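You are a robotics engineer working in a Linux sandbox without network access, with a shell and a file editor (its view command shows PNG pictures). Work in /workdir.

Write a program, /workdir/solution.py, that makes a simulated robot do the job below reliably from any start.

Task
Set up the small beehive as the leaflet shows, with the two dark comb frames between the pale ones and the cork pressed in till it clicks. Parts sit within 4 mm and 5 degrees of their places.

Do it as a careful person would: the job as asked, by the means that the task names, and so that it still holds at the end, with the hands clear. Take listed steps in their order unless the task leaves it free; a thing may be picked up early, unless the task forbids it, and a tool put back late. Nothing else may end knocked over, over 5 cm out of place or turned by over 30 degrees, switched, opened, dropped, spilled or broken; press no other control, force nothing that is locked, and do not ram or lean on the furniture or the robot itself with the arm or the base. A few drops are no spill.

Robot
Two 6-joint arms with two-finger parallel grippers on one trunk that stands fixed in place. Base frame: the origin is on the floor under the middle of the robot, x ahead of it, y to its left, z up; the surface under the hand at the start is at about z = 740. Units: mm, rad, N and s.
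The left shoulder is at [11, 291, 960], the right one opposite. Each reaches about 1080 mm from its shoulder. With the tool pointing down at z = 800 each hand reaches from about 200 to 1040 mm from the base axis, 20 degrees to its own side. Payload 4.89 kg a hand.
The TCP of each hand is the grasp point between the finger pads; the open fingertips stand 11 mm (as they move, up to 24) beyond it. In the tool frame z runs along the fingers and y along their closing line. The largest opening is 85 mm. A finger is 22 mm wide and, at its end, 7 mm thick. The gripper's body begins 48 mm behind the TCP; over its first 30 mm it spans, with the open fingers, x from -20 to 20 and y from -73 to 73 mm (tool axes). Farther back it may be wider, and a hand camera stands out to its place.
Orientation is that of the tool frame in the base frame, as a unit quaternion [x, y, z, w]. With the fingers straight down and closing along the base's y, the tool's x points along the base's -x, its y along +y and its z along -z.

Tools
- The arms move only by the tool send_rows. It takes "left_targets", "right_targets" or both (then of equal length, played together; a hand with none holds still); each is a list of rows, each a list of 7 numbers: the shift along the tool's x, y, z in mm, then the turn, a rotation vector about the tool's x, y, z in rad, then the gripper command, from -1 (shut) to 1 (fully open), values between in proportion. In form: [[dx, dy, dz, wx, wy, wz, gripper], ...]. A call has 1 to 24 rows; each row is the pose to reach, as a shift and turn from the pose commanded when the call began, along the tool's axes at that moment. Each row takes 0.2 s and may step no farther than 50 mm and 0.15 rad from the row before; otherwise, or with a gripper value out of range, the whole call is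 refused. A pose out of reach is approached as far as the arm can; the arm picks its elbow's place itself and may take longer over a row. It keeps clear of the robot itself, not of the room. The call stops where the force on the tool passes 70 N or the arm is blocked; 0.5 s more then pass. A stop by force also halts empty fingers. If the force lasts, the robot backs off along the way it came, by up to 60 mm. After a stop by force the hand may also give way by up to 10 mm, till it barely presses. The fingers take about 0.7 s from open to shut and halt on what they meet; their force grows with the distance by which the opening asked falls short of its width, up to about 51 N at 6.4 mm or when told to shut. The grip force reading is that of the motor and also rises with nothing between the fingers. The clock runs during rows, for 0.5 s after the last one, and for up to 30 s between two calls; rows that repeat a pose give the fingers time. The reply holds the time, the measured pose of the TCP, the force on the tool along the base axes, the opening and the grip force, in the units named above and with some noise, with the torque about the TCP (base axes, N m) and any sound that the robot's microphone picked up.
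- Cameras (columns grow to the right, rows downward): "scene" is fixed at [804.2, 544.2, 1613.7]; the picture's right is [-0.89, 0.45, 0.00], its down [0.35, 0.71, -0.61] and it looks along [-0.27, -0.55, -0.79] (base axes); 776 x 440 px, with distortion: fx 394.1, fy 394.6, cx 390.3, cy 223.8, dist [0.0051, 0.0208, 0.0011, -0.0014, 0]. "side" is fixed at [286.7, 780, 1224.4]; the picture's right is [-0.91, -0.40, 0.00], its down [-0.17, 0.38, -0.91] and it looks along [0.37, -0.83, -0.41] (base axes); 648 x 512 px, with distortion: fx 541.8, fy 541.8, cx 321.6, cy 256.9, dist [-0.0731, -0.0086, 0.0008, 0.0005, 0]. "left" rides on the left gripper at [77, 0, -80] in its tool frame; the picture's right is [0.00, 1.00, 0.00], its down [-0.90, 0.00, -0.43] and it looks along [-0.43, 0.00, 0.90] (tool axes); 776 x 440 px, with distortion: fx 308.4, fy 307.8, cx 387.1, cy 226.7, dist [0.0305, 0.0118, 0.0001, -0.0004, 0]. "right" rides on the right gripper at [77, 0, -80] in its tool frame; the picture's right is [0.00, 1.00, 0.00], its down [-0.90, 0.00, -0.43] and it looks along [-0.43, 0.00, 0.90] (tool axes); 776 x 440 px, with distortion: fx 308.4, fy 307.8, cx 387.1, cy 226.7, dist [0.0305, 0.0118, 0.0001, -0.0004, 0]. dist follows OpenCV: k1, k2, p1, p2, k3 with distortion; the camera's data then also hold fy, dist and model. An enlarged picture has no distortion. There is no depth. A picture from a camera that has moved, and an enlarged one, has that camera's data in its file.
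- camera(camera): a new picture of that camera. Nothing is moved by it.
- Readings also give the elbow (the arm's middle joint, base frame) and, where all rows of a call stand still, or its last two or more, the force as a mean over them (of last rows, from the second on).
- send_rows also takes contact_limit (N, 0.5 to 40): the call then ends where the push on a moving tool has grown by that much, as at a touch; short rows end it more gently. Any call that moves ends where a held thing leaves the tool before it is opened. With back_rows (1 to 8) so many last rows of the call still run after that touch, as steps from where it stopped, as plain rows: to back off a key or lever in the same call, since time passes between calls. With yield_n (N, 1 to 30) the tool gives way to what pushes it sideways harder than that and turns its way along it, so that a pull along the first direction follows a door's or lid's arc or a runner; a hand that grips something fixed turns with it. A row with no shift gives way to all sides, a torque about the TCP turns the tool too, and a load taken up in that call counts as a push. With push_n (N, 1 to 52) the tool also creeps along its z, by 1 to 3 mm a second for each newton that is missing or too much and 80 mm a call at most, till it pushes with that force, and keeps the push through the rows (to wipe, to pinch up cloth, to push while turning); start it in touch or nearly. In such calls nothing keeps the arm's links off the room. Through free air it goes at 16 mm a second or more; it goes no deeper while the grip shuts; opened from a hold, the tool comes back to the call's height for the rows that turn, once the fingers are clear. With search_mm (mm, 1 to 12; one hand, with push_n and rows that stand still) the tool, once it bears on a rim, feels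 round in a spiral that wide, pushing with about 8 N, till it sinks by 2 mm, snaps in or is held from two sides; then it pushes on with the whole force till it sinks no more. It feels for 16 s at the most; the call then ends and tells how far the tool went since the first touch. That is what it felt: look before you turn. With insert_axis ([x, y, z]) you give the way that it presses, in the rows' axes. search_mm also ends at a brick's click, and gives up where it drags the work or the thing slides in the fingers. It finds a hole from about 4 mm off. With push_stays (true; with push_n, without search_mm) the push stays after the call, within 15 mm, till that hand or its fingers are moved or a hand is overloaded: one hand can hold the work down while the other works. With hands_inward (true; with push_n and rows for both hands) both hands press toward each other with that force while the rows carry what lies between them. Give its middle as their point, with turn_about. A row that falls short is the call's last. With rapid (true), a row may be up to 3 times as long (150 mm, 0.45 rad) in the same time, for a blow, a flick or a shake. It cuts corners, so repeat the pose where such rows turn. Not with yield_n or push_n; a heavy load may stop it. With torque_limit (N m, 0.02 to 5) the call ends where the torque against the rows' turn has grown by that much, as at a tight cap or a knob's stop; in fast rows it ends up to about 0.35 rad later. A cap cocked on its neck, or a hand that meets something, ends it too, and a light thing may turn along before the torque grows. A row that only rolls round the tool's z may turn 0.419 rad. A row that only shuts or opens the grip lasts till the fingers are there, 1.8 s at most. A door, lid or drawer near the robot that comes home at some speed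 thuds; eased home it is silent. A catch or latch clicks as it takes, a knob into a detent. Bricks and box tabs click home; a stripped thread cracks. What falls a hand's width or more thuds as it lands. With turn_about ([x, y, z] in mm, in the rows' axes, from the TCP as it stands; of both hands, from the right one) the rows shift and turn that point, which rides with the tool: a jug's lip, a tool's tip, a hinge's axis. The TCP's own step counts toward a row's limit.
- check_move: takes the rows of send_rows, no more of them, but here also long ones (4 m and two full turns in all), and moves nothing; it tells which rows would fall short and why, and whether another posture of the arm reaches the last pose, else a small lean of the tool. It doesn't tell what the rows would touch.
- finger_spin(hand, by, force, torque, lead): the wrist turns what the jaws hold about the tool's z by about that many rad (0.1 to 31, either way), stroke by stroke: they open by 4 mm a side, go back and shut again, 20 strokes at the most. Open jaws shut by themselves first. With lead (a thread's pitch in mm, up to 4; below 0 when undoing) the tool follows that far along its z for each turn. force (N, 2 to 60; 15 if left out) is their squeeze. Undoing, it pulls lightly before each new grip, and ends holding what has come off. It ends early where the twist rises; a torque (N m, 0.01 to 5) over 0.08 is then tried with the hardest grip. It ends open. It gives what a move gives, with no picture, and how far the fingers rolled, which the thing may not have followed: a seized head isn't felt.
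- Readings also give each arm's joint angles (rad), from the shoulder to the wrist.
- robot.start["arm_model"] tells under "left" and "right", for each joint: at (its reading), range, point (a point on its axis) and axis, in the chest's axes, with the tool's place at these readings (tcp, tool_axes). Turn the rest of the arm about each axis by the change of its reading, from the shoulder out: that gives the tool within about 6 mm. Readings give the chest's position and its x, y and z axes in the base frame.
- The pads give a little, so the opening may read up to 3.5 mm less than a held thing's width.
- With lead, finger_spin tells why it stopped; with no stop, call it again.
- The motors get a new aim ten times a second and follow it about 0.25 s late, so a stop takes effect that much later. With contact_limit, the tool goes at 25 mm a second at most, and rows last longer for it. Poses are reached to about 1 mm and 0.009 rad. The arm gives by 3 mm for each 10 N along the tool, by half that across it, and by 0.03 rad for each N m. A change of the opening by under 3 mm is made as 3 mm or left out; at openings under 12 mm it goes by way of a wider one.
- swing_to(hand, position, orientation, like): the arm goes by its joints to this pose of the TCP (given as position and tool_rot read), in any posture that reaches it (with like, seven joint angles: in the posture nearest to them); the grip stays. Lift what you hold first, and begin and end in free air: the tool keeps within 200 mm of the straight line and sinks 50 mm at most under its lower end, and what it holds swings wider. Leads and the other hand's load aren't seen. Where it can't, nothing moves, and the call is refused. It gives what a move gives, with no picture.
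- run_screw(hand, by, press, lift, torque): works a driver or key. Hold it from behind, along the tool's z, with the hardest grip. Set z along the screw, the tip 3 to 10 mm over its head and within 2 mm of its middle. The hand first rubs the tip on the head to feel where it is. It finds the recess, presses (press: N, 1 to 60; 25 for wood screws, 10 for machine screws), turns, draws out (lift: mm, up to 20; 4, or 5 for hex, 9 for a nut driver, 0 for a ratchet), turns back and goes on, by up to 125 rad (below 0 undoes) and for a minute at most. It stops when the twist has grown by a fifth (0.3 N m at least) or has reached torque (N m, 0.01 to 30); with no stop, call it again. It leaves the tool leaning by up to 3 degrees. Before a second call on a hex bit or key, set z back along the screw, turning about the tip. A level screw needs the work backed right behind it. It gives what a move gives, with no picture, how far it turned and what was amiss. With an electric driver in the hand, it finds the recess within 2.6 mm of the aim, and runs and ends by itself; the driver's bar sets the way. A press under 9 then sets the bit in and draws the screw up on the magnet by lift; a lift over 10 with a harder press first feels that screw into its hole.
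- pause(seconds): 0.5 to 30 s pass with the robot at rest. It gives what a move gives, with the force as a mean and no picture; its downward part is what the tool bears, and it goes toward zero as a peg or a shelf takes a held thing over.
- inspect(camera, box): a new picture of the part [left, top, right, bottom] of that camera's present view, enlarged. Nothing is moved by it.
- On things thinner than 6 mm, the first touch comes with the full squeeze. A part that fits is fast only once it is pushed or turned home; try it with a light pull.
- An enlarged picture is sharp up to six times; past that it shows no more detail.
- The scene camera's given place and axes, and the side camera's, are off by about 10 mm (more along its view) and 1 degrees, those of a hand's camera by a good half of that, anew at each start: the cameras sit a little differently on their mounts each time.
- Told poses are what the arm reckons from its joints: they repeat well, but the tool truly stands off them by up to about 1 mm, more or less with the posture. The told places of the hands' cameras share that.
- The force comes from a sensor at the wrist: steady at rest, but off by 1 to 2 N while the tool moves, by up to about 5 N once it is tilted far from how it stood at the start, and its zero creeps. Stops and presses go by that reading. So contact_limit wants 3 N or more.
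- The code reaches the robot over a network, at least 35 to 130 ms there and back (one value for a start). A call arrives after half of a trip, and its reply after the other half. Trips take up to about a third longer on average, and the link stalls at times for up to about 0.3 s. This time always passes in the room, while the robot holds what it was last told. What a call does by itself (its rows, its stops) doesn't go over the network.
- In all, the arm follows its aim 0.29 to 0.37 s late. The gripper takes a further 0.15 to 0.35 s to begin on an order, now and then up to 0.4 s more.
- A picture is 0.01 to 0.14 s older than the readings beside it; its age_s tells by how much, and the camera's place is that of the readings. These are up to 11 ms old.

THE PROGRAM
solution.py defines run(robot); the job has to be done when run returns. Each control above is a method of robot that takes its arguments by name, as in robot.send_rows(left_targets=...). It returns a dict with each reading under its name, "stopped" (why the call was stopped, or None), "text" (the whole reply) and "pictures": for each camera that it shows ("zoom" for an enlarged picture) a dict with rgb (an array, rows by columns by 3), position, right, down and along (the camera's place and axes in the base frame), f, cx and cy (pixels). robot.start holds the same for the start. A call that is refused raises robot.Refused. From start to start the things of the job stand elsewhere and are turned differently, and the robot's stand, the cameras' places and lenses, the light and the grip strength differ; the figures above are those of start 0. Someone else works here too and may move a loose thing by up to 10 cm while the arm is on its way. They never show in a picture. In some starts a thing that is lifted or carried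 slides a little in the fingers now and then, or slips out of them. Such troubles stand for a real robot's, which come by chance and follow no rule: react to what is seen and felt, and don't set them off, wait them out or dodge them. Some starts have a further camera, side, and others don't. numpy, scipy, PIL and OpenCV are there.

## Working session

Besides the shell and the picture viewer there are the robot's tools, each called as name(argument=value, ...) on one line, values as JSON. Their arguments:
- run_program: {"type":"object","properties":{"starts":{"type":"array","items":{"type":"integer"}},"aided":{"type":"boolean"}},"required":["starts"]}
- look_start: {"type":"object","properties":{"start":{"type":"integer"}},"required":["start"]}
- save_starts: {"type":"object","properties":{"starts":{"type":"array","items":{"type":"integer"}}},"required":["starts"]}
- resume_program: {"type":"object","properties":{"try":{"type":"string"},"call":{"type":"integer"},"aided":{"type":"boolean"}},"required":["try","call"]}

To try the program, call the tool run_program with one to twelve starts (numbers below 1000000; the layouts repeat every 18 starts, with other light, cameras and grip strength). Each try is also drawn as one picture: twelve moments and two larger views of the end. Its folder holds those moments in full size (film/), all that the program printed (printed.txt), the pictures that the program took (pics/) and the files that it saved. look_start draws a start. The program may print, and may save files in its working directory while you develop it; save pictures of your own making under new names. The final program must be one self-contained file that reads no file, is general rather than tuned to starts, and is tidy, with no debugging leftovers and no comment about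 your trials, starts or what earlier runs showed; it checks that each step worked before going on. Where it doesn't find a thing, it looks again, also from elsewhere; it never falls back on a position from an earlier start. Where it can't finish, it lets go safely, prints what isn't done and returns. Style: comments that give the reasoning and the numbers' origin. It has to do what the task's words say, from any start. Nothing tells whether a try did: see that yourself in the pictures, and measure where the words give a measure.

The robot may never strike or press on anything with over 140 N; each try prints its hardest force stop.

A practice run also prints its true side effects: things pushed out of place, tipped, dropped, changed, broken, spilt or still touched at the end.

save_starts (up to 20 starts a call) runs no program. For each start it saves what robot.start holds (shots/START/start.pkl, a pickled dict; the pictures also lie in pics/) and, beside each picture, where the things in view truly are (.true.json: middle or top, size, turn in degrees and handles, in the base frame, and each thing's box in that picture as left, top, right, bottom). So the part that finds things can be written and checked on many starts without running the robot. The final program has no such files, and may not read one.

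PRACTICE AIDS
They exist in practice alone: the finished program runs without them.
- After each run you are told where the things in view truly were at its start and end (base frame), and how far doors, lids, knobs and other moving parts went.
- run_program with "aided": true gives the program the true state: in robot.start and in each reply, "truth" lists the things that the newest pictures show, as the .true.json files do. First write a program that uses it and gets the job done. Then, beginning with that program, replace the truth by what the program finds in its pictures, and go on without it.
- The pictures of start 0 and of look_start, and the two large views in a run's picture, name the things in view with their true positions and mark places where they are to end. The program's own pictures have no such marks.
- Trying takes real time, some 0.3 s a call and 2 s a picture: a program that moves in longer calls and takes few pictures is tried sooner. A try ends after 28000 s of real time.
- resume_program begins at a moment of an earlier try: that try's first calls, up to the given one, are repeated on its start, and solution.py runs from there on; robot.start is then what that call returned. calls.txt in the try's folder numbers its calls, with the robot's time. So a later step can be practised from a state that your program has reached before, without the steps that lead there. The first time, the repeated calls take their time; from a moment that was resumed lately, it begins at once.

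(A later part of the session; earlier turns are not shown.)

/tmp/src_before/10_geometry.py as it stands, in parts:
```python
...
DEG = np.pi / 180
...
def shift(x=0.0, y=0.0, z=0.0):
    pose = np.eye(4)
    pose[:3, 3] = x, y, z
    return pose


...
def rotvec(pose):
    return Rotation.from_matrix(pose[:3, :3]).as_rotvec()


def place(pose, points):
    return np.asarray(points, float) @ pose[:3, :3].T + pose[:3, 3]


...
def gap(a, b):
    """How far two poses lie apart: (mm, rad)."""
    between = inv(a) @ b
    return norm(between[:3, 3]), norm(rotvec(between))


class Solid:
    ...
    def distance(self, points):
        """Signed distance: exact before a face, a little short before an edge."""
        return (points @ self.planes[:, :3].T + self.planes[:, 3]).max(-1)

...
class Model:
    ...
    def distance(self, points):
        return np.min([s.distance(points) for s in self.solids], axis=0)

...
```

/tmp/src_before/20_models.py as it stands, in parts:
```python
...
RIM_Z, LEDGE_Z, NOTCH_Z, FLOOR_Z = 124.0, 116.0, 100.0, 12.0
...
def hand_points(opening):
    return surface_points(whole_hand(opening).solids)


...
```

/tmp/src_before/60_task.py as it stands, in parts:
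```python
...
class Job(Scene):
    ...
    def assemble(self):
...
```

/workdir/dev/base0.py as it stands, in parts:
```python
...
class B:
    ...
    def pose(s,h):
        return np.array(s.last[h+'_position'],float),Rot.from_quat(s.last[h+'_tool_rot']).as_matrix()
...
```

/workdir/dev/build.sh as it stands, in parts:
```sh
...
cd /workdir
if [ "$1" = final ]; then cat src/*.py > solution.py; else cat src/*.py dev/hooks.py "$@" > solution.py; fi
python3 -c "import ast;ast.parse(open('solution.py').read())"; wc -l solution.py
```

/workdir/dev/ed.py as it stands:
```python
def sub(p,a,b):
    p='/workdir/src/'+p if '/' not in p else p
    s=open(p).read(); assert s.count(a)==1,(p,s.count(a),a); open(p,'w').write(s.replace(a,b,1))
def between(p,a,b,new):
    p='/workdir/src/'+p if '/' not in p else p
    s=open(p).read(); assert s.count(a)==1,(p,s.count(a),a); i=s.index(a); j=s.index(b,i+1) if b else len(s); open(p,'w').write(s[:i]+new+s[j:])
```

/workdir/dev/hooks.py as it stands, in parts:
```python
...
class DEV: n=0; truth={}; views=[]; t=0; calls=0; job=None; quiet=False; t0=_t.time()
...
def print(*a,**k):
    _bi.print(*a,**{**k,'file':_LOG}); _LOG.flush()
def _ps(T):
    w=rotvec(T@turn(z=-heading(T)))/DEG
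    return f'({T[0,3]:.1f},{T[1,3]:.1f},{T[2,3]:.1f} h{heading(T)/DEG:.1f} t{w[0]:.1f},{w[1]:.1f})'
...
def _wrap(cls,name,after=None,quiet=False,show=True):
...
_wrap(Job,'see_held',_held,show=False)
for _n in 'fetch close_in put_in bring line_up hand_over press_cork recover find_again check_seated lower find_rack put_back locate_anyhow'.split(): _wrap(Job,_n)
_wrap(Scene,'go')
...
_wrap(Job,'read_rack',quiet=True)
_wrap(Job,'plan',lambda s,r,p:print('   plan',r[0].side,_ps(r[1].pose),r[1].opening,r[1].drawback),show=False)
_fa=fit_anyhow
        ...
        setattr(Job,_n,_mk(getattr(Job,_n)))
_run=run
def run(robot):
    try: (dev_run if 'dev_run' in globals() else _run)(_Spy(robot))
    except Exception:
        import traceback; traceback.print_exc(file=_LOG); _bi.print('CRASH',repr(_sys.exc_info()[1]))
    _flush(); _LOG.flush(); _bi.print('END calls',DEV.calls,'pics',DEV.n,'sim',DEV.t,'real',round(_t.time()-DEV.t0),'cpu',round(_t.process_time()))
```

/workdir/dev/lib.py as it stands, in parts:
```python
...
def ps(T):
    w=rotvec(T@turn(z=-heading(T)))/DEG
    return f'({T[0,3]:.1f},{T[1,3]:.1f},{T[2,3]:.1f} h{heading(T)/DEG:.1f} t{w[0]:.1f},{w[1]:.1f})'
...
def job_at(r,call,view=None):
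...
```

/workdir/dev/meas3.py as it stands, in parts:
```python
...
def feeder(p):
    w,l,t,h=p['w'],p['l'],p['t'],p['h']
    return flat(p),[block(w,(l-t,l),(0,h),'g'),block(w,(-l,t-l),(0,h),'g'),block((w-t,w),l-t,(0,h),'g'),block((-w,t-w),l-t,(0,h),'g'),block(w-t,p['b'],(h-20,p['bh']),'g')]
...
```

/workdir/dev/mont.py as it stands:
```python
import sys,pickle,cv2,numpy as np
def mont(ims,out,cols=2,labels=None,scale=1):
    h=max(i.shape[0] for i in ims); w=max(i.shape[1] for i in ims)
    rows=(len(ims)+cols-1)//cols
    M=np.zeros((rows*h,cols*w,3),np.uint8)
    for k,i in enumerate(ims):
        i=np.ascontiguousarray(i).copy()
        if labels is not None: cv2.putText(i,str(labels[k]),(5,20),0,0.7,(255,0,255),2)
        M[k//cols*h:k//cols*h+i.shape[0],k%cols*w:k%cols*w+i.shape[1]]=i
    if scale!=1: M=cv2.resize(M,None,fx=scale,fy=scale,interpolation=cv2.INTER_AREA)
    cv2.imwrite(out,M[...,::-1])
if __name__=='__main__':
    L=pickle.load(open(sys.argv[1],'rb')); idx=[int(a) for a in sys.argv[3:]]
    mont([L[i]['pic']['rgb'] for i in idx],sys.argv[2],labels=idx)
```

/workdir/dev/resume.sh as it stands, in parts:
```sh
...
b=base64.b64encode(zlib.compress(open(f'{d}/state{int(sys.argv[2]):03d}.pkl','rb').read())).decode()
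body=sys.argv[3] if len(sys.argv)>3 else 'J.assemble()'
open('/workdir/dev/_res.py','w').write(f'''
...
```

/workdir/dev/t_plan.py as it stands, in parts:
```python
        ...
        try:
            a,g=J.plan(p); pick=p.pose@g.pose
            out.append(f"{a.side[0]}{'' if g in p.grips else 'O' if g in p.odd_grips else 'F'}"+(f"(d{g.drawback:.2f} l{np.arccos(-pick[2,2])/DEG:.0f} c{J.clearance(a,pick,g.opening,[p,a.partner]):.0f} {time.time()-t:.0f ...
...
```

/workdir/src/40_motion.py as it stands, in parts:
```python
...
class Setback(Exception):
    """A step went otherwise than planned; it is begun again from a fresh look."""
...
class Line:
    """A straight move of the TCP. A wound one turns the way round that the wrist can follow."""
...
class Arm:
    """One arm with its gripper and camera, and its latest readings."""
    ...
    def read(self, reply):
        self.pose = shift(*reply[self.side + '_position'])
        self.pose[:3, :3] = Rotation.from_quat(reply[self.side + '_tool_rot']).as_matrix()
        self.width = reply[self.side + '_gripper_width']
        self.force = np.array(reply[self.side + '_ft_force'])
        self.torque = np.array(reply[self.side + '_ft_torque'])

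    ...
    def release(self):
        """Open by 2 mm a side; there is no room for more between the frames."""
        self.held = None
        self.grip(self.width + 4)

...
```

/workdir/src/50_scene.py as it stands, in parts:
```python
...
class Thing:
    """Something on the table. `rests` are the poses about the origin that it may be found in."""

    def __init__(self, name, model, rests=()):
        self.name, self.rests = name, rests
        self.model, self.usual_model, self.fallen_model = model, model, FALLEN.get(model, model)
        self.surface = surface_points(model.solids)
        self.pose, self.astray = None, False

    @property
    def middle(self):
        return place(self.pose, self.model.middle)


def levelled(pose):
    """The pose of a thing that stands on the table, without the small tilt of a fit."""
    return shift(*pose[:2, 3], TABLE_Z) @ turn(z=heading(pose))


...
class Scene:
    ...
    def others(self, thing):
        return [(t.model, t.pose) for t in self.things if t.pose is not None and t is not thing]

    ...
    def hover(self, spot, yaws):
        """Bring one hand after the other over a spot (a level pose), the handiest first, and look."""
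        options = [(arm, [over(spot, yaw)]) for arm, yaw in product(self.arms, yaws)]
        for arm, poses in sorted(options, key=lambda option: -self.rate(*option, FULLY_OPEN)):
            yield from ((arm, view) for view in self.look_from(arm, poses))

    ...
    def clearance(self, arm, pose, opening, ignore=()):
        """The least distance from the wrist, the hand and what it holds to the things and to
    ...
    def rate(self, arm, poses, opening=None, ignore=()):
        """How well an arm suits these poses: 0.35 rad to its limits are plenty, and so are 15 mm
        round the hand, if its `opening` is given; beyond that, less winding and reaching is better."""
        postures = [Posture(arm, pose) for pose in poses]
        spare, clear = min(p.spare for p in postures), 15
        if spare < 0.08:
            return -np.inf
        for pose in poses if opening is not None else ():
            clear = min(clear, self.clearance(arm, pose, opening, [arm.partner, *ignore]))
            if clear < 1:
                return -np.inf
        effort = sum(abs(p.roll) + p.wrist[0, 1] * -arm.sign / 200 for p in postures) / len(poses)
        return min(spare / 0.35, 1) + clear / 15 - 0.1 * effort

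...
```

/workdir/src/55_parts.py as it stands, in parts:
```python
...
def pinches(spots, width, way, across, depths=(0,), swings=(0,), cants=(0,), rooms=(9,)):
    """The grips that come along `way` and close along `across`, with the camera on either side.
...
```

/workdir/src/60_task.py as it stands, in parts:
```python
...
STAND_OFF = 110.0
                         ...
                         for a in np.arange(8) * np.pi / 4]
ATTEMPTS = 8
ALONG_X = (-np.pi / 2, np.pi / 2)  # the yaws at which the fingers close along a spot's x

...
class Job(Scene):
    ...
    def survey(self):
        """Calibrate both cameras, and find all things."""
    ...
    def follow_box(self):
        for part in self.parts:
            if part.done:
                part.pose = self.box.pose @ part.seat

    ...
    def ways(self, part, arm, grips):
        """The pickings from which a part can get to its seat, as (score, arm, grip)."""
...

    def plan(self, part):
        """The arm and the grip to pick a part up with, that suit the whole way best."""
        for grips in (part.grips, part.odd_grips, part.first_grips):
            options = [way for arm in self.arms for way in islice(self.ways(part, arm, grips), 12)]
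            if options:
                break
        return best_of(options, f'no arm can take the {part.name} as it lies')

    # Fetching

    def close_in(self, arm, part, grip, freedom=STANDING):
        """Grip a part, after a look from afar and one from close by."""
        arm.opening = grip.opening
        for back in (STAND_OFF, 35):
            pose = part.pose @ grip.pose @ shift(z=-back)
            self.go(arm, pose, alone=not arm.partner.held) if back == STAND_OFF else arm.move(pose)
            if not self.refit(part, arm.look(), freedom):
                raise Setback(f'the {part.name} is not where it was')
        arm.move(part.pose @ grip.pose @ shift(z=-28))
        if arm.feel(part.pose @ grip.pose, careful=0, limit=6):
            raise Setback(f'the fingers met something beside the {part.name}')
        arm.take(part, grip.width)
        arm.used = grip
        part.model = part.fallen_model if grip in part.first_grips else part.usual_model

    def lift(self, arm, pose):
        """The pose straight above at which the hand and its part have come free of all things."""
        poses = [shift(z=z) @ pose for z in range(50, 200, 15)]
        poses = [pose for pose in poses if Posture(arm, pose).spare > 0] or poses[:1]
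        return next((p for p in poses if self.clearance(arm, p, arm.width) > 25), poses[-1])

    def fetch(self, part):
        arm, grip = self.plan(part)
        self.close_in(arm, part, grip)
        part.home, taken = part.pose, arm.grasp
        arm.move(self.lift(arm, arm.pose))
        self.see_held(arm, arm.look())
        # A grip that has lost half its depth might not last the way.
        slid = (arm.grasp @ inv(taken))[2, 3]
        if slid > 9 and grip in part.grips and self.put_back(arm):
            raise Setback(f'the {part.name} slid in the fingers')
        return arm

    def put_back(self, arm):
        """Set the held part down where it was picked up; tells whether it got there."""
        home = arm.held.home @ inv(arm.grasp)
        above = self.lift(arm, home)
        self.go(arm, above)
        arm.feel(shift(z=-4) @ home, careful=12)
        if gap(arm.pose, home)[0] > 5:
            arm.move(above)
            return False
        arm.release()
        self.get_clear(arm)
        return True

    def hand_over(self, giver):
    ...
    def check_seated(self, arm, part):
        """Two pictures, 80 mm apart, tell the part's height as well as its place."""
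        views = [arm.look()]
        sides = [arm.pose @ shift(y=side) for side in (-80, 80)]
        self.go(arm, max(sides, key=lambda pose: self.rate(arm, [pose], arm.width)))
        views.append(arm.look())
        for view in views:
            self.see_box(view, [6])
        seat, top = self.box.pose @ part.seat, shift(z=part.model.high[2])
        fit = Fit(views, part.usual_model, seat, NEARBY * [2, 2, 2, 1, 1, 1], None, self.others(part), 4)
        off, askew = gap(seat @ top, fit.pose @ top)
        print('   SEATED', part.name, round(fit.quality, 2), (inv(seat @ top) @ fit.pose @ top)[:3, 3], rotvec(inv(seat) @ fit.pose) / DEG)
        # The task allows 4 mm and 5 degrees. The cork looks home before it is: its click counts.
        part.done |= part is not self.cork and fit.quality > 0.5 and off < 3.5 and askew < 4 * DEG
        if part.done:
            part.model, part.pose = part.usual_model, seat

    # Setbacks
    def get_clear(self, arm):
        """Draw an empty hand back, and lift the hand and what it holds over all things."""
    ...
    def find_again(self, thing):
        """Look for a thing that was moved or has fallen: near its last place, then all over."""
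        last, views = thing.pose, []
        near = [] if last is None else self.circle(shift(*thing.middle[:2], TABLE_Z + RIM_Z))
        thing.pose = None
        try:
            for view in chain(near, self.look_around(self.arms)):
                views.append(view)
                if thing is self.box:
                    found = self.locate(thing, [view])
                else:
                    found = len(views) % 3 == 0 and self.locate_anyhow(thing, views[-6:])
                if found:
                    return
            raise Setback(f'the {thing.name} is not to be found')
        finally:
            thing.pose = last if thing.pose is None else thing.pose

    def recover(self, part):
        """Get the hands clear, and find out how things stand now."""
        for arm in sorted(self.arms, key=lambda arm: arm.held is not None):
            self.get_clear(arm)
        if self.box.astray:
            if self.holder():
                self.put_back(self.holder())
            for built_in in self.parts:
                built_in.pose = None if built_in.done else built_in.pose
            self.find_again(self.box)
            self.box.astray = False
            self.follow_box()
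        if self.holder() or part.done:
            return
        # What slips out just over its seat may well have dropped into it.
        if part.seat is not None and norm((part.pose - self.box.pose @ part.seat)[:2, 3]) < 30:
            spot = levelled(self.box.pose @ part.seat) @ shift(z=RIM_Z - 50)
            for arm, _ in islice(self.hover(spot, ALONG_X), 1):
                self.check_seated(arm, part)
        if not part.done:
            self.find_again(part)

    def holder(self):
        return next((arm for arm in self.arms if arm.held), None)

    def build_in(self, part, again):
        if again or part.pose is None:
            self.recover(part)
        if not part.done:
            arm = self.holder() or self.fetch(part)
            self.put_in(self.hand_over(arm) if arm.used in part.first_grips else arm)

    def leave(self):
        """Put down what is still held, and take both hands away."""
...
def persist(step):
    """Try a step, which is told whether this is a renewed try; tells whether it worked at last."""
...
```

View /workdir/pics/a.png

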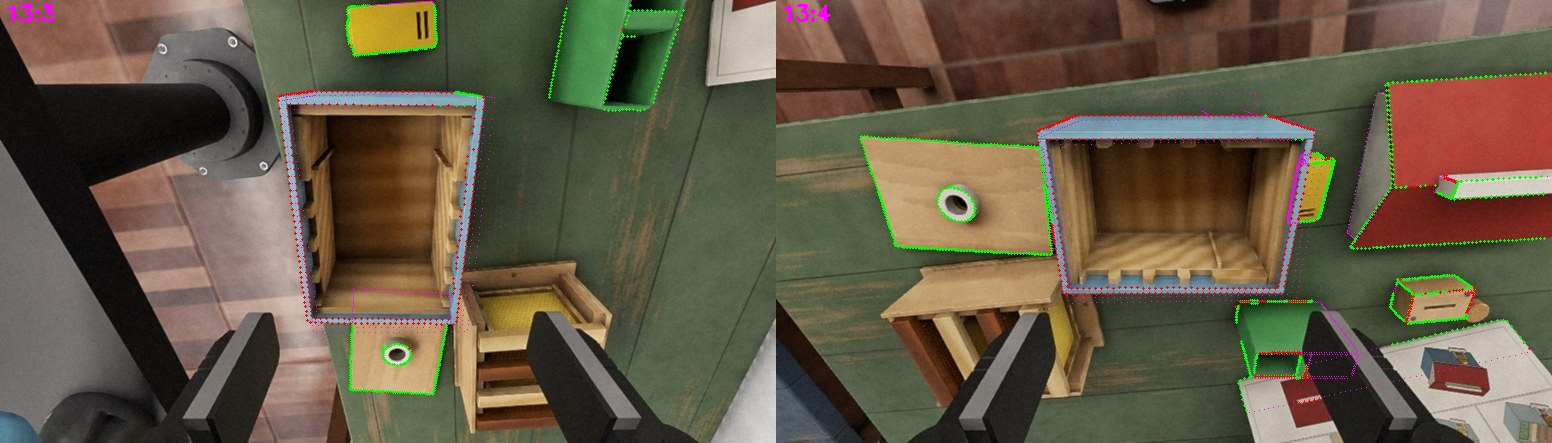

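```bash
cd /workdir && cat > /tmp/a.py <<'E'
exec(open('/workdir/dev/lib.py').read())
J=job_at('14:13',34); p=J.gate; arm=J.arms[0]; J.feeder.pose=None
print(ps(p.pose))
R=[]
for z,d,sw,c,room in product((22,30,38,46),(9,6),np.arange(-22.5,-130,-13),(-14,-11,-8,-5,-3,0,3,5,8,11,14),(3,)):
    g=pinches([(0,-2,z)],40,-Z,X,(d,),(sw,),(c,),(room,))[0]; pick=p.pose@g.pose
    low=place(pick,hand_points(40))[:,2].min()-740
    if low>2:
        cl=[min(J.clearance(arm,pick@shift(z=-b),g.opening,[p,arm.partner,o]) for b in (0,20)) for o in (J.roof,J.box)]
        R.append((round(min(cl),1),z,d,round(sw+74.5),c,np.round(cl,1),round(low,1)))
for r in sorted(R,key=lambda r:-r[0])[:14]: print(*r)
E
python3 /tmp/a.py
```

```text
(613.1,73.9,743.8 h-90.1 t-0.2,-74.5)
1.0 46 6 -13 -5 [2. 1.] 3.6
0.5 46 6 -26 -3 [0.5 2.5] 2.7
-0.1 46 6 13 -8 [ 2.  -0.1] 2.2
-0.2 46 6 0 -5 [ 0.3 -0.2] 5.8
-0.7 38 6 0 -8 [ 5.5 -0.7] 2.3
-0.7 38 6 0 -5 [-0.3 -0.7] 3.7
-0.7 46 6 0 -8 [ 4.7 -0.7] 4.5
-0.8 46 6 0 -11 [10.6 -0.8] 3.1
-1.1 46 6 -13 -3 [-1.1  2.8] 4.5
-1.2 46 6 -13 -8 [ 7.5 -1.2] 2.2
-1.4 38 6 -13 -3 [-1.4  2.7] 2.3
-1.4 46 9 0 -5 [-1.4  1. ] 2.8
-2.1 30 6 0 0 [-2.1  5.1] 3.9
-2.5 38 6 13 -3 [-2.5  2. ] 2.3
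```

```bash
cd /workdir && python3 - <<'E'
exec(open('dev/ed.py').read())
f='src/60_task.py'
between(f,"    def plan(self","    # Fetching",'''    def plan(self, part):
        """The arm and the grip to pick a part up with, that suit the whole way best, if any do."""
        for grips in (part.grips, part.odd_grips, part.first_grips):
            options = [way for arm in self.arms for way in islice(self.ways(part, arm, grips), 12)]
            if options:
                return max(options, key=lambda option: option[0])[1:]
        return None

    def room(self, part, plan):
        """The clearance round the hand as it picks a part up."""
        if plan is None:
            return 0
        arm, grip = plan
        return self.clearance(arm, part.pose @ grip.pose, grip.opening, [part, arm.partner])

    def clearing(self, part, blocker):
        """The nearest place for a part that hems another in, from which it no longer does."""
        stood, blocker.pose = blocker.pose, None
        plan = self.plan(part)
        room, blocker.pose = self.room(part, plan), stood
        if room < TIGHT:
            return None
        hand = place(part.pose @ plan[1].pose, hand_points(round(plan[1].opening)))
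        for far, angle in product((30, 50, 80, 120), np.arange(16) * np.pi / 8):
            pose = shift(far * np.cos(angle), far * np.sin(angle)) @ stood
            points = place(pose, blocker.surface)
            if (self.table.distance(points).max() < -10
                    and blocker.model.distance(place(inv(pose), hand)).min() > 20
                    and all(model.distance(place(inv(at), points)).min() > 10
                            and blocker.model.distance(place(inv(pose) @ at, model.corners)).min() > 10
                            for model, at in self.others(blocker))):
                return pose
        return None

''')
sub(f,"ATTEMPTS = 8\n","# Things are known to about 1 mm and the arm is true to 1 mm, so this clearance is scant.\nTIGHT = 3.0\nATTEMPTS = 8\n")
sub(f,"""    def fetch(self, part):
        arm, grip = self.plan(part)
""","""    def make_room(self, part):
        \"\"\"Shift a part that stands in the way, and is still to be built in anyway.\"\"\"
        for blocker in (self.roof, self.board, self.feeder):
            if (not blocker.done and blocker is not part and blocker.pose is not None
                    and norm(blocker.middle - part.middle) < blocker.model.radius + 150):
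                pose, plan = self.clearing(part, blocker), self.plan(blocker)
                if pose is not None and plan and plan[1] in blocker.grips:
                    self.take_up(blocker, *plan)
                    blocker.home = pose
                    if not self.put_back(plan[0]):
                        raise Setback(f'the {blocker.name} cannot be set down')
                    return True
        return False

    def fetch(self, part):
        plan = self.plan(part)
        if self.room(part, plan) < TIGHT and self.make_room(part):
            plan = self.plan(part)
        if plan is None:
            raise Setback(f'no arm can take the {part.name} as it lies')
        self.take_up(part, *plan)
        return plan[0]

    def take_up(self, part, arm, grip):
""")
sub(f,"""            raise Setback(f'the {part.name} slid in the fingers')
        return arm
""","""            raise Setback(f'the {part.name} slid in the fingers')
""")
sub(f,"""        arm.opening = grip.opening
        for back in (STAND_OFF, 35):""","""        arm.opening, part.astray = grip.opening, True
        for back in (STAND_OFF, 35):""")
sub(f,"""        arm.release()
        self.get_clear(arm)
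        return True
""","""        arm.held.astray = False
        arm.release()
        self.get_clear(arm)
        return True
""")
sub(f,"            part.model, part.pose = part.usual_model, seat\n","            part.model, part.pose, part.astray = part.usual_model, seat, False\n")
sub(f,"""                if found:
                    return
""","""                if found:
                    thing.astray = False
                    return
""")
between(f,"        if self.box.astray:","    def holder",'''        holder = self.holder()
        if holder and (self.box.astray or holder.held is not part) and not self.put_back(holder):
            raise Setback(f'the {holder.held.name} cannot be put back')
        if self.box.astray:
            for built_in in self.parts:
                built_in.pose = None if built_in.done else built_in.pose
            self.find_again(self.box)
            self.follow_box()
        if self.holder():
            return
        # What slips out just over its seat may well have dropped into it.
        if part.seat is not None and norm((part.pose - self.box.pose @ part.seat)[:2, 3]) < 30:
            spot = levelled(self.box.pose @ part.seat) @ shift(z=RIM_Z - 50)
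            for arm, _ in islice(self.hover(spot, ALONG_X), 1):
                self.check_seated(arm, part)
        for thing in self.parts:
            if not thing.done and (thing.astray or thing is part):
                self.find_again(thing)

''')
sub('src/50_scene.py','''    """Something on the table. `rests` are the poses about the origin that it may be found in."""
''','''    """Something on the table. `rests` are the poses about the origin that it may be found in.
    It is `astray` if it has to be looked for after a setback."""
''')
h='dev/hooks.py'
sub(h,"_wrap(Job,'plan',lambda s,r,p:print('   plan',r[0].side,_ps(r[1].pose),r[1].opening,r[1].drawback),show=False)","_wrap(Job,'plan',lambda s,r,p:print('   plan',p.name,r and (r[0].side,'plain' if r[1] in p.grips else 'odd' if r[1] in p.odd_grips else 'first',_ps(r[1].pose),r[1].width,r[1].opening,round(r[1].drawback,2),'lean',round(np.arccos(-(p.pose@r[1].pose)[2,2].clip(-1,1))/DEG),'room',round(s.room(p,r),1))),show=False)")
sub(h,"put_back locate_anyhow","put_back locate_anyhow make_room")
sub(h,"_run=run\n","""_run=run
def go_on(job):
    for part in job.parts:
        if not part.done and not persist(lambda again: job.build_in(part, again)): break
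    persist(lambda again: job.leave()); print('MISSING',[p.name for p in job.parts if not p.done])
""")
sub(h,"'cpu',round(_t.process_time()))","'cpu',round(_t.process_time()),'missing',[p.name for p in DEV.job.parts if not p.done])")
sub('dev/resume.sh',"J.assemble()","go_on(J)")
sub('dev/t_plan.py',"            a,g=J.plan(p); pick","""            pl=J.plan(p)
            if J.room(p,pl)<TIGHT:
                for b in (J.roof,J.board,J.feeder):
                    if not b.done and b is not p and norm(b.middle-p.middle)<b.model.radius+150:
                        q=J.clearing(p,b)
                        if q is not None: out.append(f'[{b.name} by {(q-b.pose)[:2,3]}]'); b.pose=q; pl=J.plan(p); break
            if pl is None: raise Setback('')
            a,g=pl; pick""")
E
python3 dev/t_plan.py 12 13
```

```text
13 table x 417..1143 y -698..597 r r r r l [roof by [19.13 46.19]] rF(d0.47 l8 c4 7s) r l l
12 table x 367..1082 y -714..606 r r r r r rF(d0.05 l13 c2 4s) r l l
```

```bash
cd /workdir && python3 - <<'E'
exec(open('dev/ed.py').read())
sub('src/50_scene.py',"min(spare / 0.35, 1) + clear / 15 - 0.1 * effort","min(spare / 0.35, 1) + np.log(clear / 15) / 2 - 0.1 * effort")
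sub('src/60_task.py',"islice(self.ways(part, arm, grips), 12)","islice(self.ways(part, arm, grips), 20)")
E
python3 dev/t_plan.py 12 13 0 4
cat > dev/drops.py <<'E'
class DROP: left=None; rng=None
_mv=Arm.move
def _move(self,end,wound=False):
    if self.held and DROP.left is not None and not self.partner.held and self.held is DROP.part:
        d=gap(self.aim,end)[0]
        if d>DROP.left:
            line=Line(self,self.aim,end,wound); n=min(22,int(line.rows)+2); k=max(1,int(n*DROP.left/d)); back=inv(self.aim)
            ps=[line.at(min(1,(i+1)/max(n,line.rows))) for i in range(min(n,k+2))]
            rows=[[float(v) for v in (*(back@p)[:3,3],*rotvec(back@p),-1 if i<k else 2*(self.width+16)/85-1)] for i,p in enumerate(ps)]
            rows+=[rows[-1][:6]+[2*(self.width+16)/85-1]]*2
            r=self.robot.send_rows(**{self.side+'_targets':rows[:24]}); self.read(r); self.aim=self.pose
            self.held.pose=self.pose@self.grasp; p=self.held; self.held=None; DROP.left=None; self.opening=self.width
            raise Setback(f'TEST DROP {p.name} at {p.middle.round()}')
        DROP.left-=d
    _mv(self,end,wound)
Arm.move=_move
def dev_run(robot):
    J=Job(robot); persist(lambda a:J.survey())
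    rng=np.random.default_rng(int(abs(J.box.pose[0,3]*1000)))
    for part in J.parts:
        far=norm((part.middle-J.box.middle)[:2])
        DROP.part,DROP.left=part,130+rng.uniform(0.1,1.0)*far
        if not persist(lambda again: J.build_in(part,again)):
            print('FAILED',part.name); part.astray=False
            for a in J.arms:
                if a.held: a.release()
        DROP.left=None
    persist(lambda a:J.leave())
E
cat > dev/sum.sh <<'E'
#!/bin/bash
for d in /workdir/runs/$(printf %03d $1)_start${2:-*}; do echo "== $(basename $d)"; grep -h "^Setback\|ANYHOW\|FAILED\|Error\|plan .*\(odd\|first',\|None\)\|SEATED" $d/log.txt | grep -v "${3:-zzzz}" | sed 's/np.float64//g; s/array//g' | cut -c1-${W:-170}; done
E
chmod +x dev/sum.sh; dev/build.sh dev/drops.py
```

```text
4 table x 469..1150 y -638..642 r r r r r lF(d0.15 l0 c6 4s) r l l
0 table x 371..1070 y -752..544 r r r r r lF(d0.15 l0 c10 5s) r l l
13 table x 417..1143 y -698..597 r r r r l [roof by [35.36 35.36]] rF(d0.68 l15 c8 13s) r l l
12 table x 367..1082 y -714..606 r r r r r rF(d0.12 l13 c3 10s) r l l
2081 solution.py
```

run_program(starts=[9,13,15,3], aided=true)

```text
start 9: the program ran to its end; ended at 4292 s after 1462 calls; force stops 0; side effects: none; picture: runs/019_start9/film.png
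truly, at the start (base frame, mm): hive box middle [475.0, -125.0, 802.0], turned -154.0 degrees; foundation frame middle [560.0, -315.0, 798.0], turned -90.0 degrees; comb frame middle [560.0, -365.0, 798.0], turned -90.0 degrees; comb frame middle [560.0, -465.0, 798.0], turned -90.0 degrees; foundation frame middle [560.0, -415.0, 798.0], turned -90.0 degrees; syrup feeder middle [600.0, 100.0, 790.0], turned -90.0 degrees; entrance gate middle [472.0, 371.0, 744.0], turned 56.0 degrees; crown board middle [369.0, -433.0, 752.0], turned -87.0 degrees; hive roof middle [404.0, 182.0, 786.0], turned -86.0 degrees; cork middle [580.0, 304.0, 753.0], turned 37.0 degrees; leaflet middle [802.0, 221.0, 873.0], turned -84.0 degrees
truly, at the end (base frame, mm): hive box middle [486.0, -121.0, 802.0], turned -149.0 degrees; foundation frame middle [566.0, -92.0, 816.0], turned -147.0 degrees; comb frame middle [529.0, -110.0, 806.0], turned -149.0 degrees; comb frame middle [563.0, -334.0, 845.0], turned -73.0 degrees; foundation frame middle [469.0, -147.0, 806.0], turned -149.0 degrees; syrup feeder middle [455.0, -140.0, 881.0], turned 165.0 degrees; entrance gate middle [483.0, -33.0, 796.0], turned -149.0 degrees; crown board middle [532.0, 11.0, 825.0], turned 100.0 degrees; hive roof middle [399.0, 188.0, 786.0], turned -85.0 degrees; cork middle [580.0, 304.0, 753.0], turned 37.0 degrees
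END calls 1462 pics 510 sim 4292.4 real 8529 cpu 1616 missing ['second dark frame', 'feeder', 'crown board', 'cork', 'roof']

start 13: the program did not end by itself; ended at 579 s after 215 calls; force stops 0; side effects: none; picture: runs/019_start13/film.png
truly, at the start (base frame, mm): hive box middle [554.0, -93.0, 802.0], turned 84.0 degrees; foundation frame middle [710.0, -265.0, 798.0], turned -90.0 degrees; comb frame middle [710.0, -315.0, 798.0], turned -90.0 degrees; comb frame middle [710.0, -415.0, 798.0], turned -90.0 degrees; foundation frame middle [710.0, -365.0, 798.0], turned -90.0 degrees; syrup feeder middle [763.0, 49.0, 790.0], turned -6.0 degrees; entrance gate middle [568.0, 76.0, 744.0], turned -90.0 degrees; crown board middle [533.0, -355.0, 752.0], turned -100.0 degrees; hive roof middle [558.0, 262.0, 786.0], turned -93.0 degrees; cork middle [777.0, 326.0, 753.0], turned -120.0 degrees
truly, at the end (base frame, mm): hive box middle [554.0, -93.0, 802.0], turned 84.0 degrees; foundation frame middle [533.0, -170.0, 806.0], turned 84.0 degrees; comb frame middle [712.0, -266.0, 845.0], turned -93.0 degrees; comb frame middle [710.0, -415.0, 798.0], turned -90.0 degrees; foundation frame middle [544.0, -63.0, 806.0], turned -96.0 degrees; syrup feeder middle [763.0, 49.0, 790.0], turned -6.0 degrees; entrance gate middle [568.0, 76.0, 744.0], turned -90.0 degrees; crown board middle [533.0, -355.0, 752.0], turned -100.0 degrees; hive roof middle [558.0, 262.0, 786.0], turned -93.0 degrees; cork middle [777.0, 326.0, 753.0], turned -120.0 degrees

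start 15: the program did not end by itself; ended at 999 s after 283 calls; force stops 0; side effects: none; picture: runs/019_start15/film.png
truly, at the start (base frame, mm): hive box middle [579.0, -41.0, 802.0], turned 0.0 degrees; foundation frame middle [610.0, -215.0, 798.0], turned -90.0 degrees; comb frame middle [610.0, -265.0, 798.0], turned -90.0 degrees; comb frame middle [610.0, -365.0, 798.0], turned -90.0 degrees; foundation frame middle [610.0, -315.0, 798.0], turned -90.0 degrees; syrup feeder middle [651.0, 190.0, 790.0], turned 47.0 degrees; entrance gate middle [657.0, 358.0, 766.0], turned 1.0 degrees; crown board middle [439.0, -343.0, 752.0], turned -88.0 degrees; hive roof middle [456.0, 255.0, 786.0], turned -88.0 degrees; cork middle [582.0, 441.0, 753.0], turned 73.0 degrees; leaflet middle [869.0, 244.0, 873.0], turned -80.0 degrees
truly, at the end (base frame, mm): hive box middle [579.0, -41.0, 802.0], turned 0.0 degrees; foundation frame middle [525.0, -40.0, 817.0], turned -41.0 degrees; comb frame middle [610.0, -265.0, 798.0], turned -90.0 degrees; comb frame middle [610.0, -365.0, 798.0], turned -90.0 degrees; foundation frame middle [610.0, -315.0, 798.0], turned -90.0 degrees; syrup feeder middle [651.0, 190.0, 790.0], turned 47.0 degrees; entrance gate middle [657.0, 358.0, 766.0], turned 1.0 degrees; crown board middle [439.0, -343.0, 752.0], turned -88.0 degrees; hive roof middle [456.0, 255.0, 786.0], turned -88.0 degrees; cork middle [582.0, 441.0, 753.0], turned 73.0 degrees

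start 3: the simulator could not run this start; take another
```

```bash
cd /workdir && W=140 dev/sum.sh 19 9 | awk '{k=substr($0,1,40); if(k!=p) print; p=k}' | head -70
```

```text
== 019_start9
Setback: TEST DROP first pale frame at [ 556. -252.  948.].
   ANYHOW [14, 15, 16] q0.64 c0.48 [ 553.26 -231.83  787.28] tilt 37 ('foundation frame', ([ 0.26, -1.83,  1.28]), 37)
   ANYHOW [17, 18, 19] q0.78 c0.57 [ 553.52 -231.6   786.48] tilt 37 ('foundation frame', ([ 0.52, -1.6 ,  0.48]), 37)
   plan first pale frame ('right', 'first', '(-22.5,-76.0,86.0 h90.0 t0.0,90.0)', 12, 18, (0.3), 'lean', 53, 'room', (3.7))
   SEATED first pale frame 0.81 [-0.06  0.82 -0.08] [-0.46 -1.43  0.01]
Setback: TEST DROP second pale frame at [ 529. -337.  946.].
   ANYHOW [35, 36, 37] q0.78 c0.57 [ 564.95 -271.73  757.78] tilt 98 ('foundation frame', ([-0.05, -1.73,  0.78]), 98)
   ANYHOW [38, 39, 40] q0.78 c0.46 [ 564.82 -271.29  757.58] tilt 98 ('foundation frame', ([-0.18, -1.29,  0.58]), 98)
   plan second pale frame ('right', 'first', '(-21.1,-83.7,86.0 h110.0 t-30.8,84.6)', 12, 30, (0.15), 'lean', 21, 'room', (6.9))
   SEATED second pale frame 0.9 [-0.56 -1.   -0.13] [ 0.88 -0.29 -0.14]
Setback: TEST DROP first dark frame at [ 519. -118.  948.].
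   SEATED first dark frame 0.16 [-0.59  3.79  2.43] [-2.28  0.11  2.85]
   ANYHOW [59, 60, 61] q0.68 c0.46 [ 541.64 -101.86  833.19] tilt 45 ('foundation frame', ([-9.36,  0.14, 27.19]), 0)
   ANYHOW [62, 63, 64] q0.58 c0.42 [ 533.17 -109.47  821.76] tilt 23 ('comb frame', ([15.17,  8.53, -0.24]), 0)
   SEATED first dark frame 0.9 [-0.1   0.6  -0.17] [ 0.23 -1.97  0.07]
Setback: TEST DROP second dark frame at [ 533. -316.  947.].
   ANYHOW [76, 77, 78] q0.70 c0.21 [ 505.   -118.95  822.63] tilt 139 ('hive box', ([19.  ,  2.05, 20.63]), 0)
   ANYHOW [79, 80, 81] q0.00 c0.00 [390.85 272.25 882.26] tilt 135 ('hive roof', ([-13.15,  90.25,  96.26]), 0)
   ANYHOW [76, 77, 78, 82, 83, 84] q0.82 c0.37 [ 531.84 -109.68  805.86] tilt 3 ('comb frame', ([ 2.84,  0.32, -0.14]), 0)
   ANYHOW [85, 86, 87] q0.72 c0.21 [ 505.54 -117.57  818.03] tilt 39 ('hive box', ([19.54,  3.43, 16.03]), 0)
   ANYHOW [82, 83, 84, 88, 89, 90] q0.66 c0.36 [ 529.43 -112.14  806.25] tilt 1 ('comb frame', ([ 0.43, -2.14,  0.25]), 0)
   ANYHOW [91, 92, 93] q0.74 c0.25 [ 531.29 -110.48  805.39] tilt 2 ('comb frame', ([ 2.29, -0.48, -0.61]), 0)
   ANYHOW [88, 89, 90, 94, 95, 96] q0.69 c0.61 [ 562.25 -322.34  846.  ] tilt 32 ('comb frame', ([ 0.25, -1.34, -0.  ]), 32)
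   ANYHOW [97, 98, 99] q0.78 c0.28 [ 531.63 -110.26  805.76] tilt 3 ('comb frame', ([ 2.63, -0.26, -0.24]), 0)
   ANYHOW [94, 95, 96, 100, 101, 102] q0.80 c0.37 [ 561.62 -322.35  846.37] tilt 32 ('comb frame', ([-0.38, -1.35,  0.37]), 32)
   ANYHOW [103, 104, 105] q0.62 c0.23 [ 510.61 -125.45  817.82] tilt 38 ('comb frame', ([-18.39, -15.45,  11.82]), 0)
   ANYHOW [100, 101, 102, 106, 107, 108] q0.71 c0.06 [ 310.88 -677.73  827.74] tilt 57 ('crown board', ([ -58.12, -244.73,   75.74]), 0)
   ANYHOW [109, 110, 111] q0.98 c0.09 [ 566.3  -291.07  822.64] tilt 66 ('comb frame', ([  4.3 ,  29.93, -23.36]), 32)
Setback: the second dark frame is not to be found.
   ANYHOW [112, 113, 114] q0.00 c0.00 [792.61 115.16 871.05] tilt 100 ('syrup feeder', ([192.61,  15.16,  81.05]), 0)
   ANYHOW [112, 113, 114, 115, 116, 117] q0.00 c0.00 [805.06 176.33 794.92] tilt 90 ('syrup feeder', ([205.06,  76.33,   4.92]), 0)
   ANYHOW [115, 116, 117, 118, 119, 120] q0.70 c0.65 [ 562.03 -322.58  845.9 ] tilt 32 ('comb frame', ([ 0.03, -1.58, -0.1 ]), 32)
   ANYHOW [121, 122, 123] q0.56 c0.11 [ 571.03 -120.39  800.26] tilt 86 ('foundation frame', ([  5.03, -28.39, -15.74]), 5)
   ANYHOW [118, 119, 120, 124, 125, 126] q0.73 c0.64 [ 562.18 -322.34  845.9 ] tilt 32 ('comb frame', ([ 0.18, -1.34, -0.1 ]), 32)
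   ANYHOW [127, 128, 129] q0.91 c0.18 [527.67 -97.29 805.34] tilt 177 ('comb frame', ([-1.33, 12.71, -0.66]), 0)
   ANYHOW [124, 125, 126, 130, 131, 132] q0.58 c0.30 [ 566.55 -322.18  857.66] tilt 150 ('comb frame', ([ 4.55, -1.18, 11.66]), 32)
   ANYHOW [133, 134, 135] q0.75 c0.28 [ 532.01 -109.66  805.13] tilt 3 ('comb frame', ([ 3.01,  0.34, -0.87]), 0)
   ANYHOW [130, 131, 132, 136, 137, 138] q0.42 c0.33 [ 551.62 -354.71  837.5 ] tilt 79 ('comb frame', ([-10.38, -33.71,  -8.5 ]), 32)
   ANYHOW [139, 140, 141] q0.00 c0.00 [462.32 172.2  859.67] tilt 62 ('hive roof', ([58.32, -9.8 , 73.67]), 0)
Setback: the second dark frame is not to be found.
   ANYHOW [142, 143, 144] q0.81 c0.21 [ 531.37 -110.03  805.61] tilt 3 ('comb frame', ([ 2.37, -0.03, -0.39]), 0)
   ANYHOW [145, 146, 147] q0.96 c0.24 [549.81 -99.26 807.59] tilt 30 ('foundation frame', ([-16.19,  -7.26,  -8.41]), 5)
   ANYHOW [142, 143, 144, 148, 149, 150] q0.77 c0.29 [ 531.98 -109.97  805.31] tilt 3 ('comb frame', ([ 2.98,  0.03, -0.69]), 0)
   ANYHOW [151, 152, 153] q0.97 c0.25 [ 550.71 -100.16  808.47] tilt 31 ('foundation frame', ([-15.29,  -8.16,  -7.53]), 5)
   ANYHOW [148, 149, 150, 154, 155, 156] q0.69 c0.64 [ 562.08 -322.51  845.84] tilt 32 ('comb frame', ([ 0.08, -1.51, -0.16]), 32)
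   ANYHOW [157, 158, 159] q0.93 c0.18 [ 531.11 -110.52  805.8 ] tilt 2 ('comb frame', ([ 2.11, -0.52, -0.2 ]), 0)
   ANYHOW [154, 155, 156, 160, 161, 162] q0.67 c0.59 [ 562.25 -322.48  845.93] tilt 32 ('comb frame', ([ 0.25, -1.48, -0.07]), 32)
   ANYHOW [163, 164, 165] q0.96 c0.17 [ 531.22 -109.89  805.46] tilt 2 ('comb frame', ([ 2.22,  0.11, -0.54]), 0)
   ANYHOW [160, 161, 162, 166, 167, 168] q0.82 c0.38 [ 561.71 -322.7   845.98] tilt 32 ('comb frame', ([-0.29, -1.7 , -0.02]), 32)
   ANYHOW [169, 170, 171] q0.40 c0.27 [ 500.19 -110.38  901.63] tilt 155 ('comb frame', ([-28.81,  -0.38,  95.63]), 0)
   ANYHOW [166, 167, 168, 172, 173, 174] q0.28 c0.22 [ 563.54 -345.85  850.84] tilt 95 ('comb frame', ([  1.54, -24.85,   4.84]), 32)
Setback: the second dark frame is not to be found.
   ANYHOW [175, 176, 177] q0.78 c0.26 [ 531.82 -109.72  805.34] tilt 3 ('comb frame', ([ 2.82,  0.28, -0.66]), 0)
   ANYHOW [178, 179, 180] q0.67 c0.31 [ 511.98 -126.71  817.9 ] tilt 37 ('comb frame', ([-17.02, -16.71,  11.9 ]), 0)
   plan second dark frame None
Setback: no arm can take the second dark frame as it lies.
   SEATED second dark frame 0.0 [-0. -0. -0.] [-0.  0. -0.]
   ANYHOW [184, 185, 186] q0.82 c0.28 [ 531.93 -110.18  805.09] tilt 3 ('comb frame', ([ 2.93, -0.18, -0.91]), 0)
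   ANYHOW [187, 188, 189] q0.26 c0.10 [ 551.04 -347.66  816.96] tilt 80 ('comb frame', ([-10.96, -26.66, -29.04]), 32)
   ANYHOW [184, 185, 186, 190, 191, 192] q0.00 c0.00 [ 550.8  -584.    874.19] tilt 103 ('comb frame', ([ -11.2 , -263.  ,   28.19]), 32)
   ANYHOW [190, 191, 192, 193, 194, 195] q0.61 c0.53 [ 562.35 -322.14  845.82] tilt 32 ('comb frame', ([ 0.35, -1.14, -0.18]), 32)
   ANYHOW [196, 197, 198] q0.72 c0.23 [ 531.64 -110.13  805.17] tilt 3 ('comb frame', ([ 2.64, -0.13, -0.83]), 0)
   ANYHOW [193, 194, 195, 199, 200, 201] q0.67 c0.59 [ 562.07 -322.38  845.96] tilt 32 ('comb frame', ([ 0.07, -1.38, -0.04]), 32)
   ANYHOW [202, 203, 204] q0.75 c0.27 [ 531.63 -109.7   805.48] tilt 3 ('comb frame', ([ 2.63,  0.3 , -0.52]), 0)
   ANYHOW [199, 200, 201, 205, 206, 207] q0.46 c0.22 [ 558.6  -322.12  825.5 ] tilt 4 ('comb frame', ([ -3.4 ,  -1.12, -20.5 ]), 32)
   ANYHOW [208, 209, 210] q0.00 c0.00 [501.32 147.95 856.74] tilt 120 ('hive roof', ([ 97.32, -34.05,  70.74]), 0)
   ANYHOW [205, 206, 207, 211, 212, 213] q0.72 c0.57 [ 561.77 -321.96  845.8 ] tilt 32 ('comb frame', ([-0.23, -0.96, -0.2 ]), 32)
   ANYHOW [214, 215, 216] q0.92 c0.19 [ 550.86 -100.19  812.54] tilt 35 ('foundation frame', ([-15.14,  -8.19,  -3.46]), 5)
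Setback: the second dark frame is not to be found.
```

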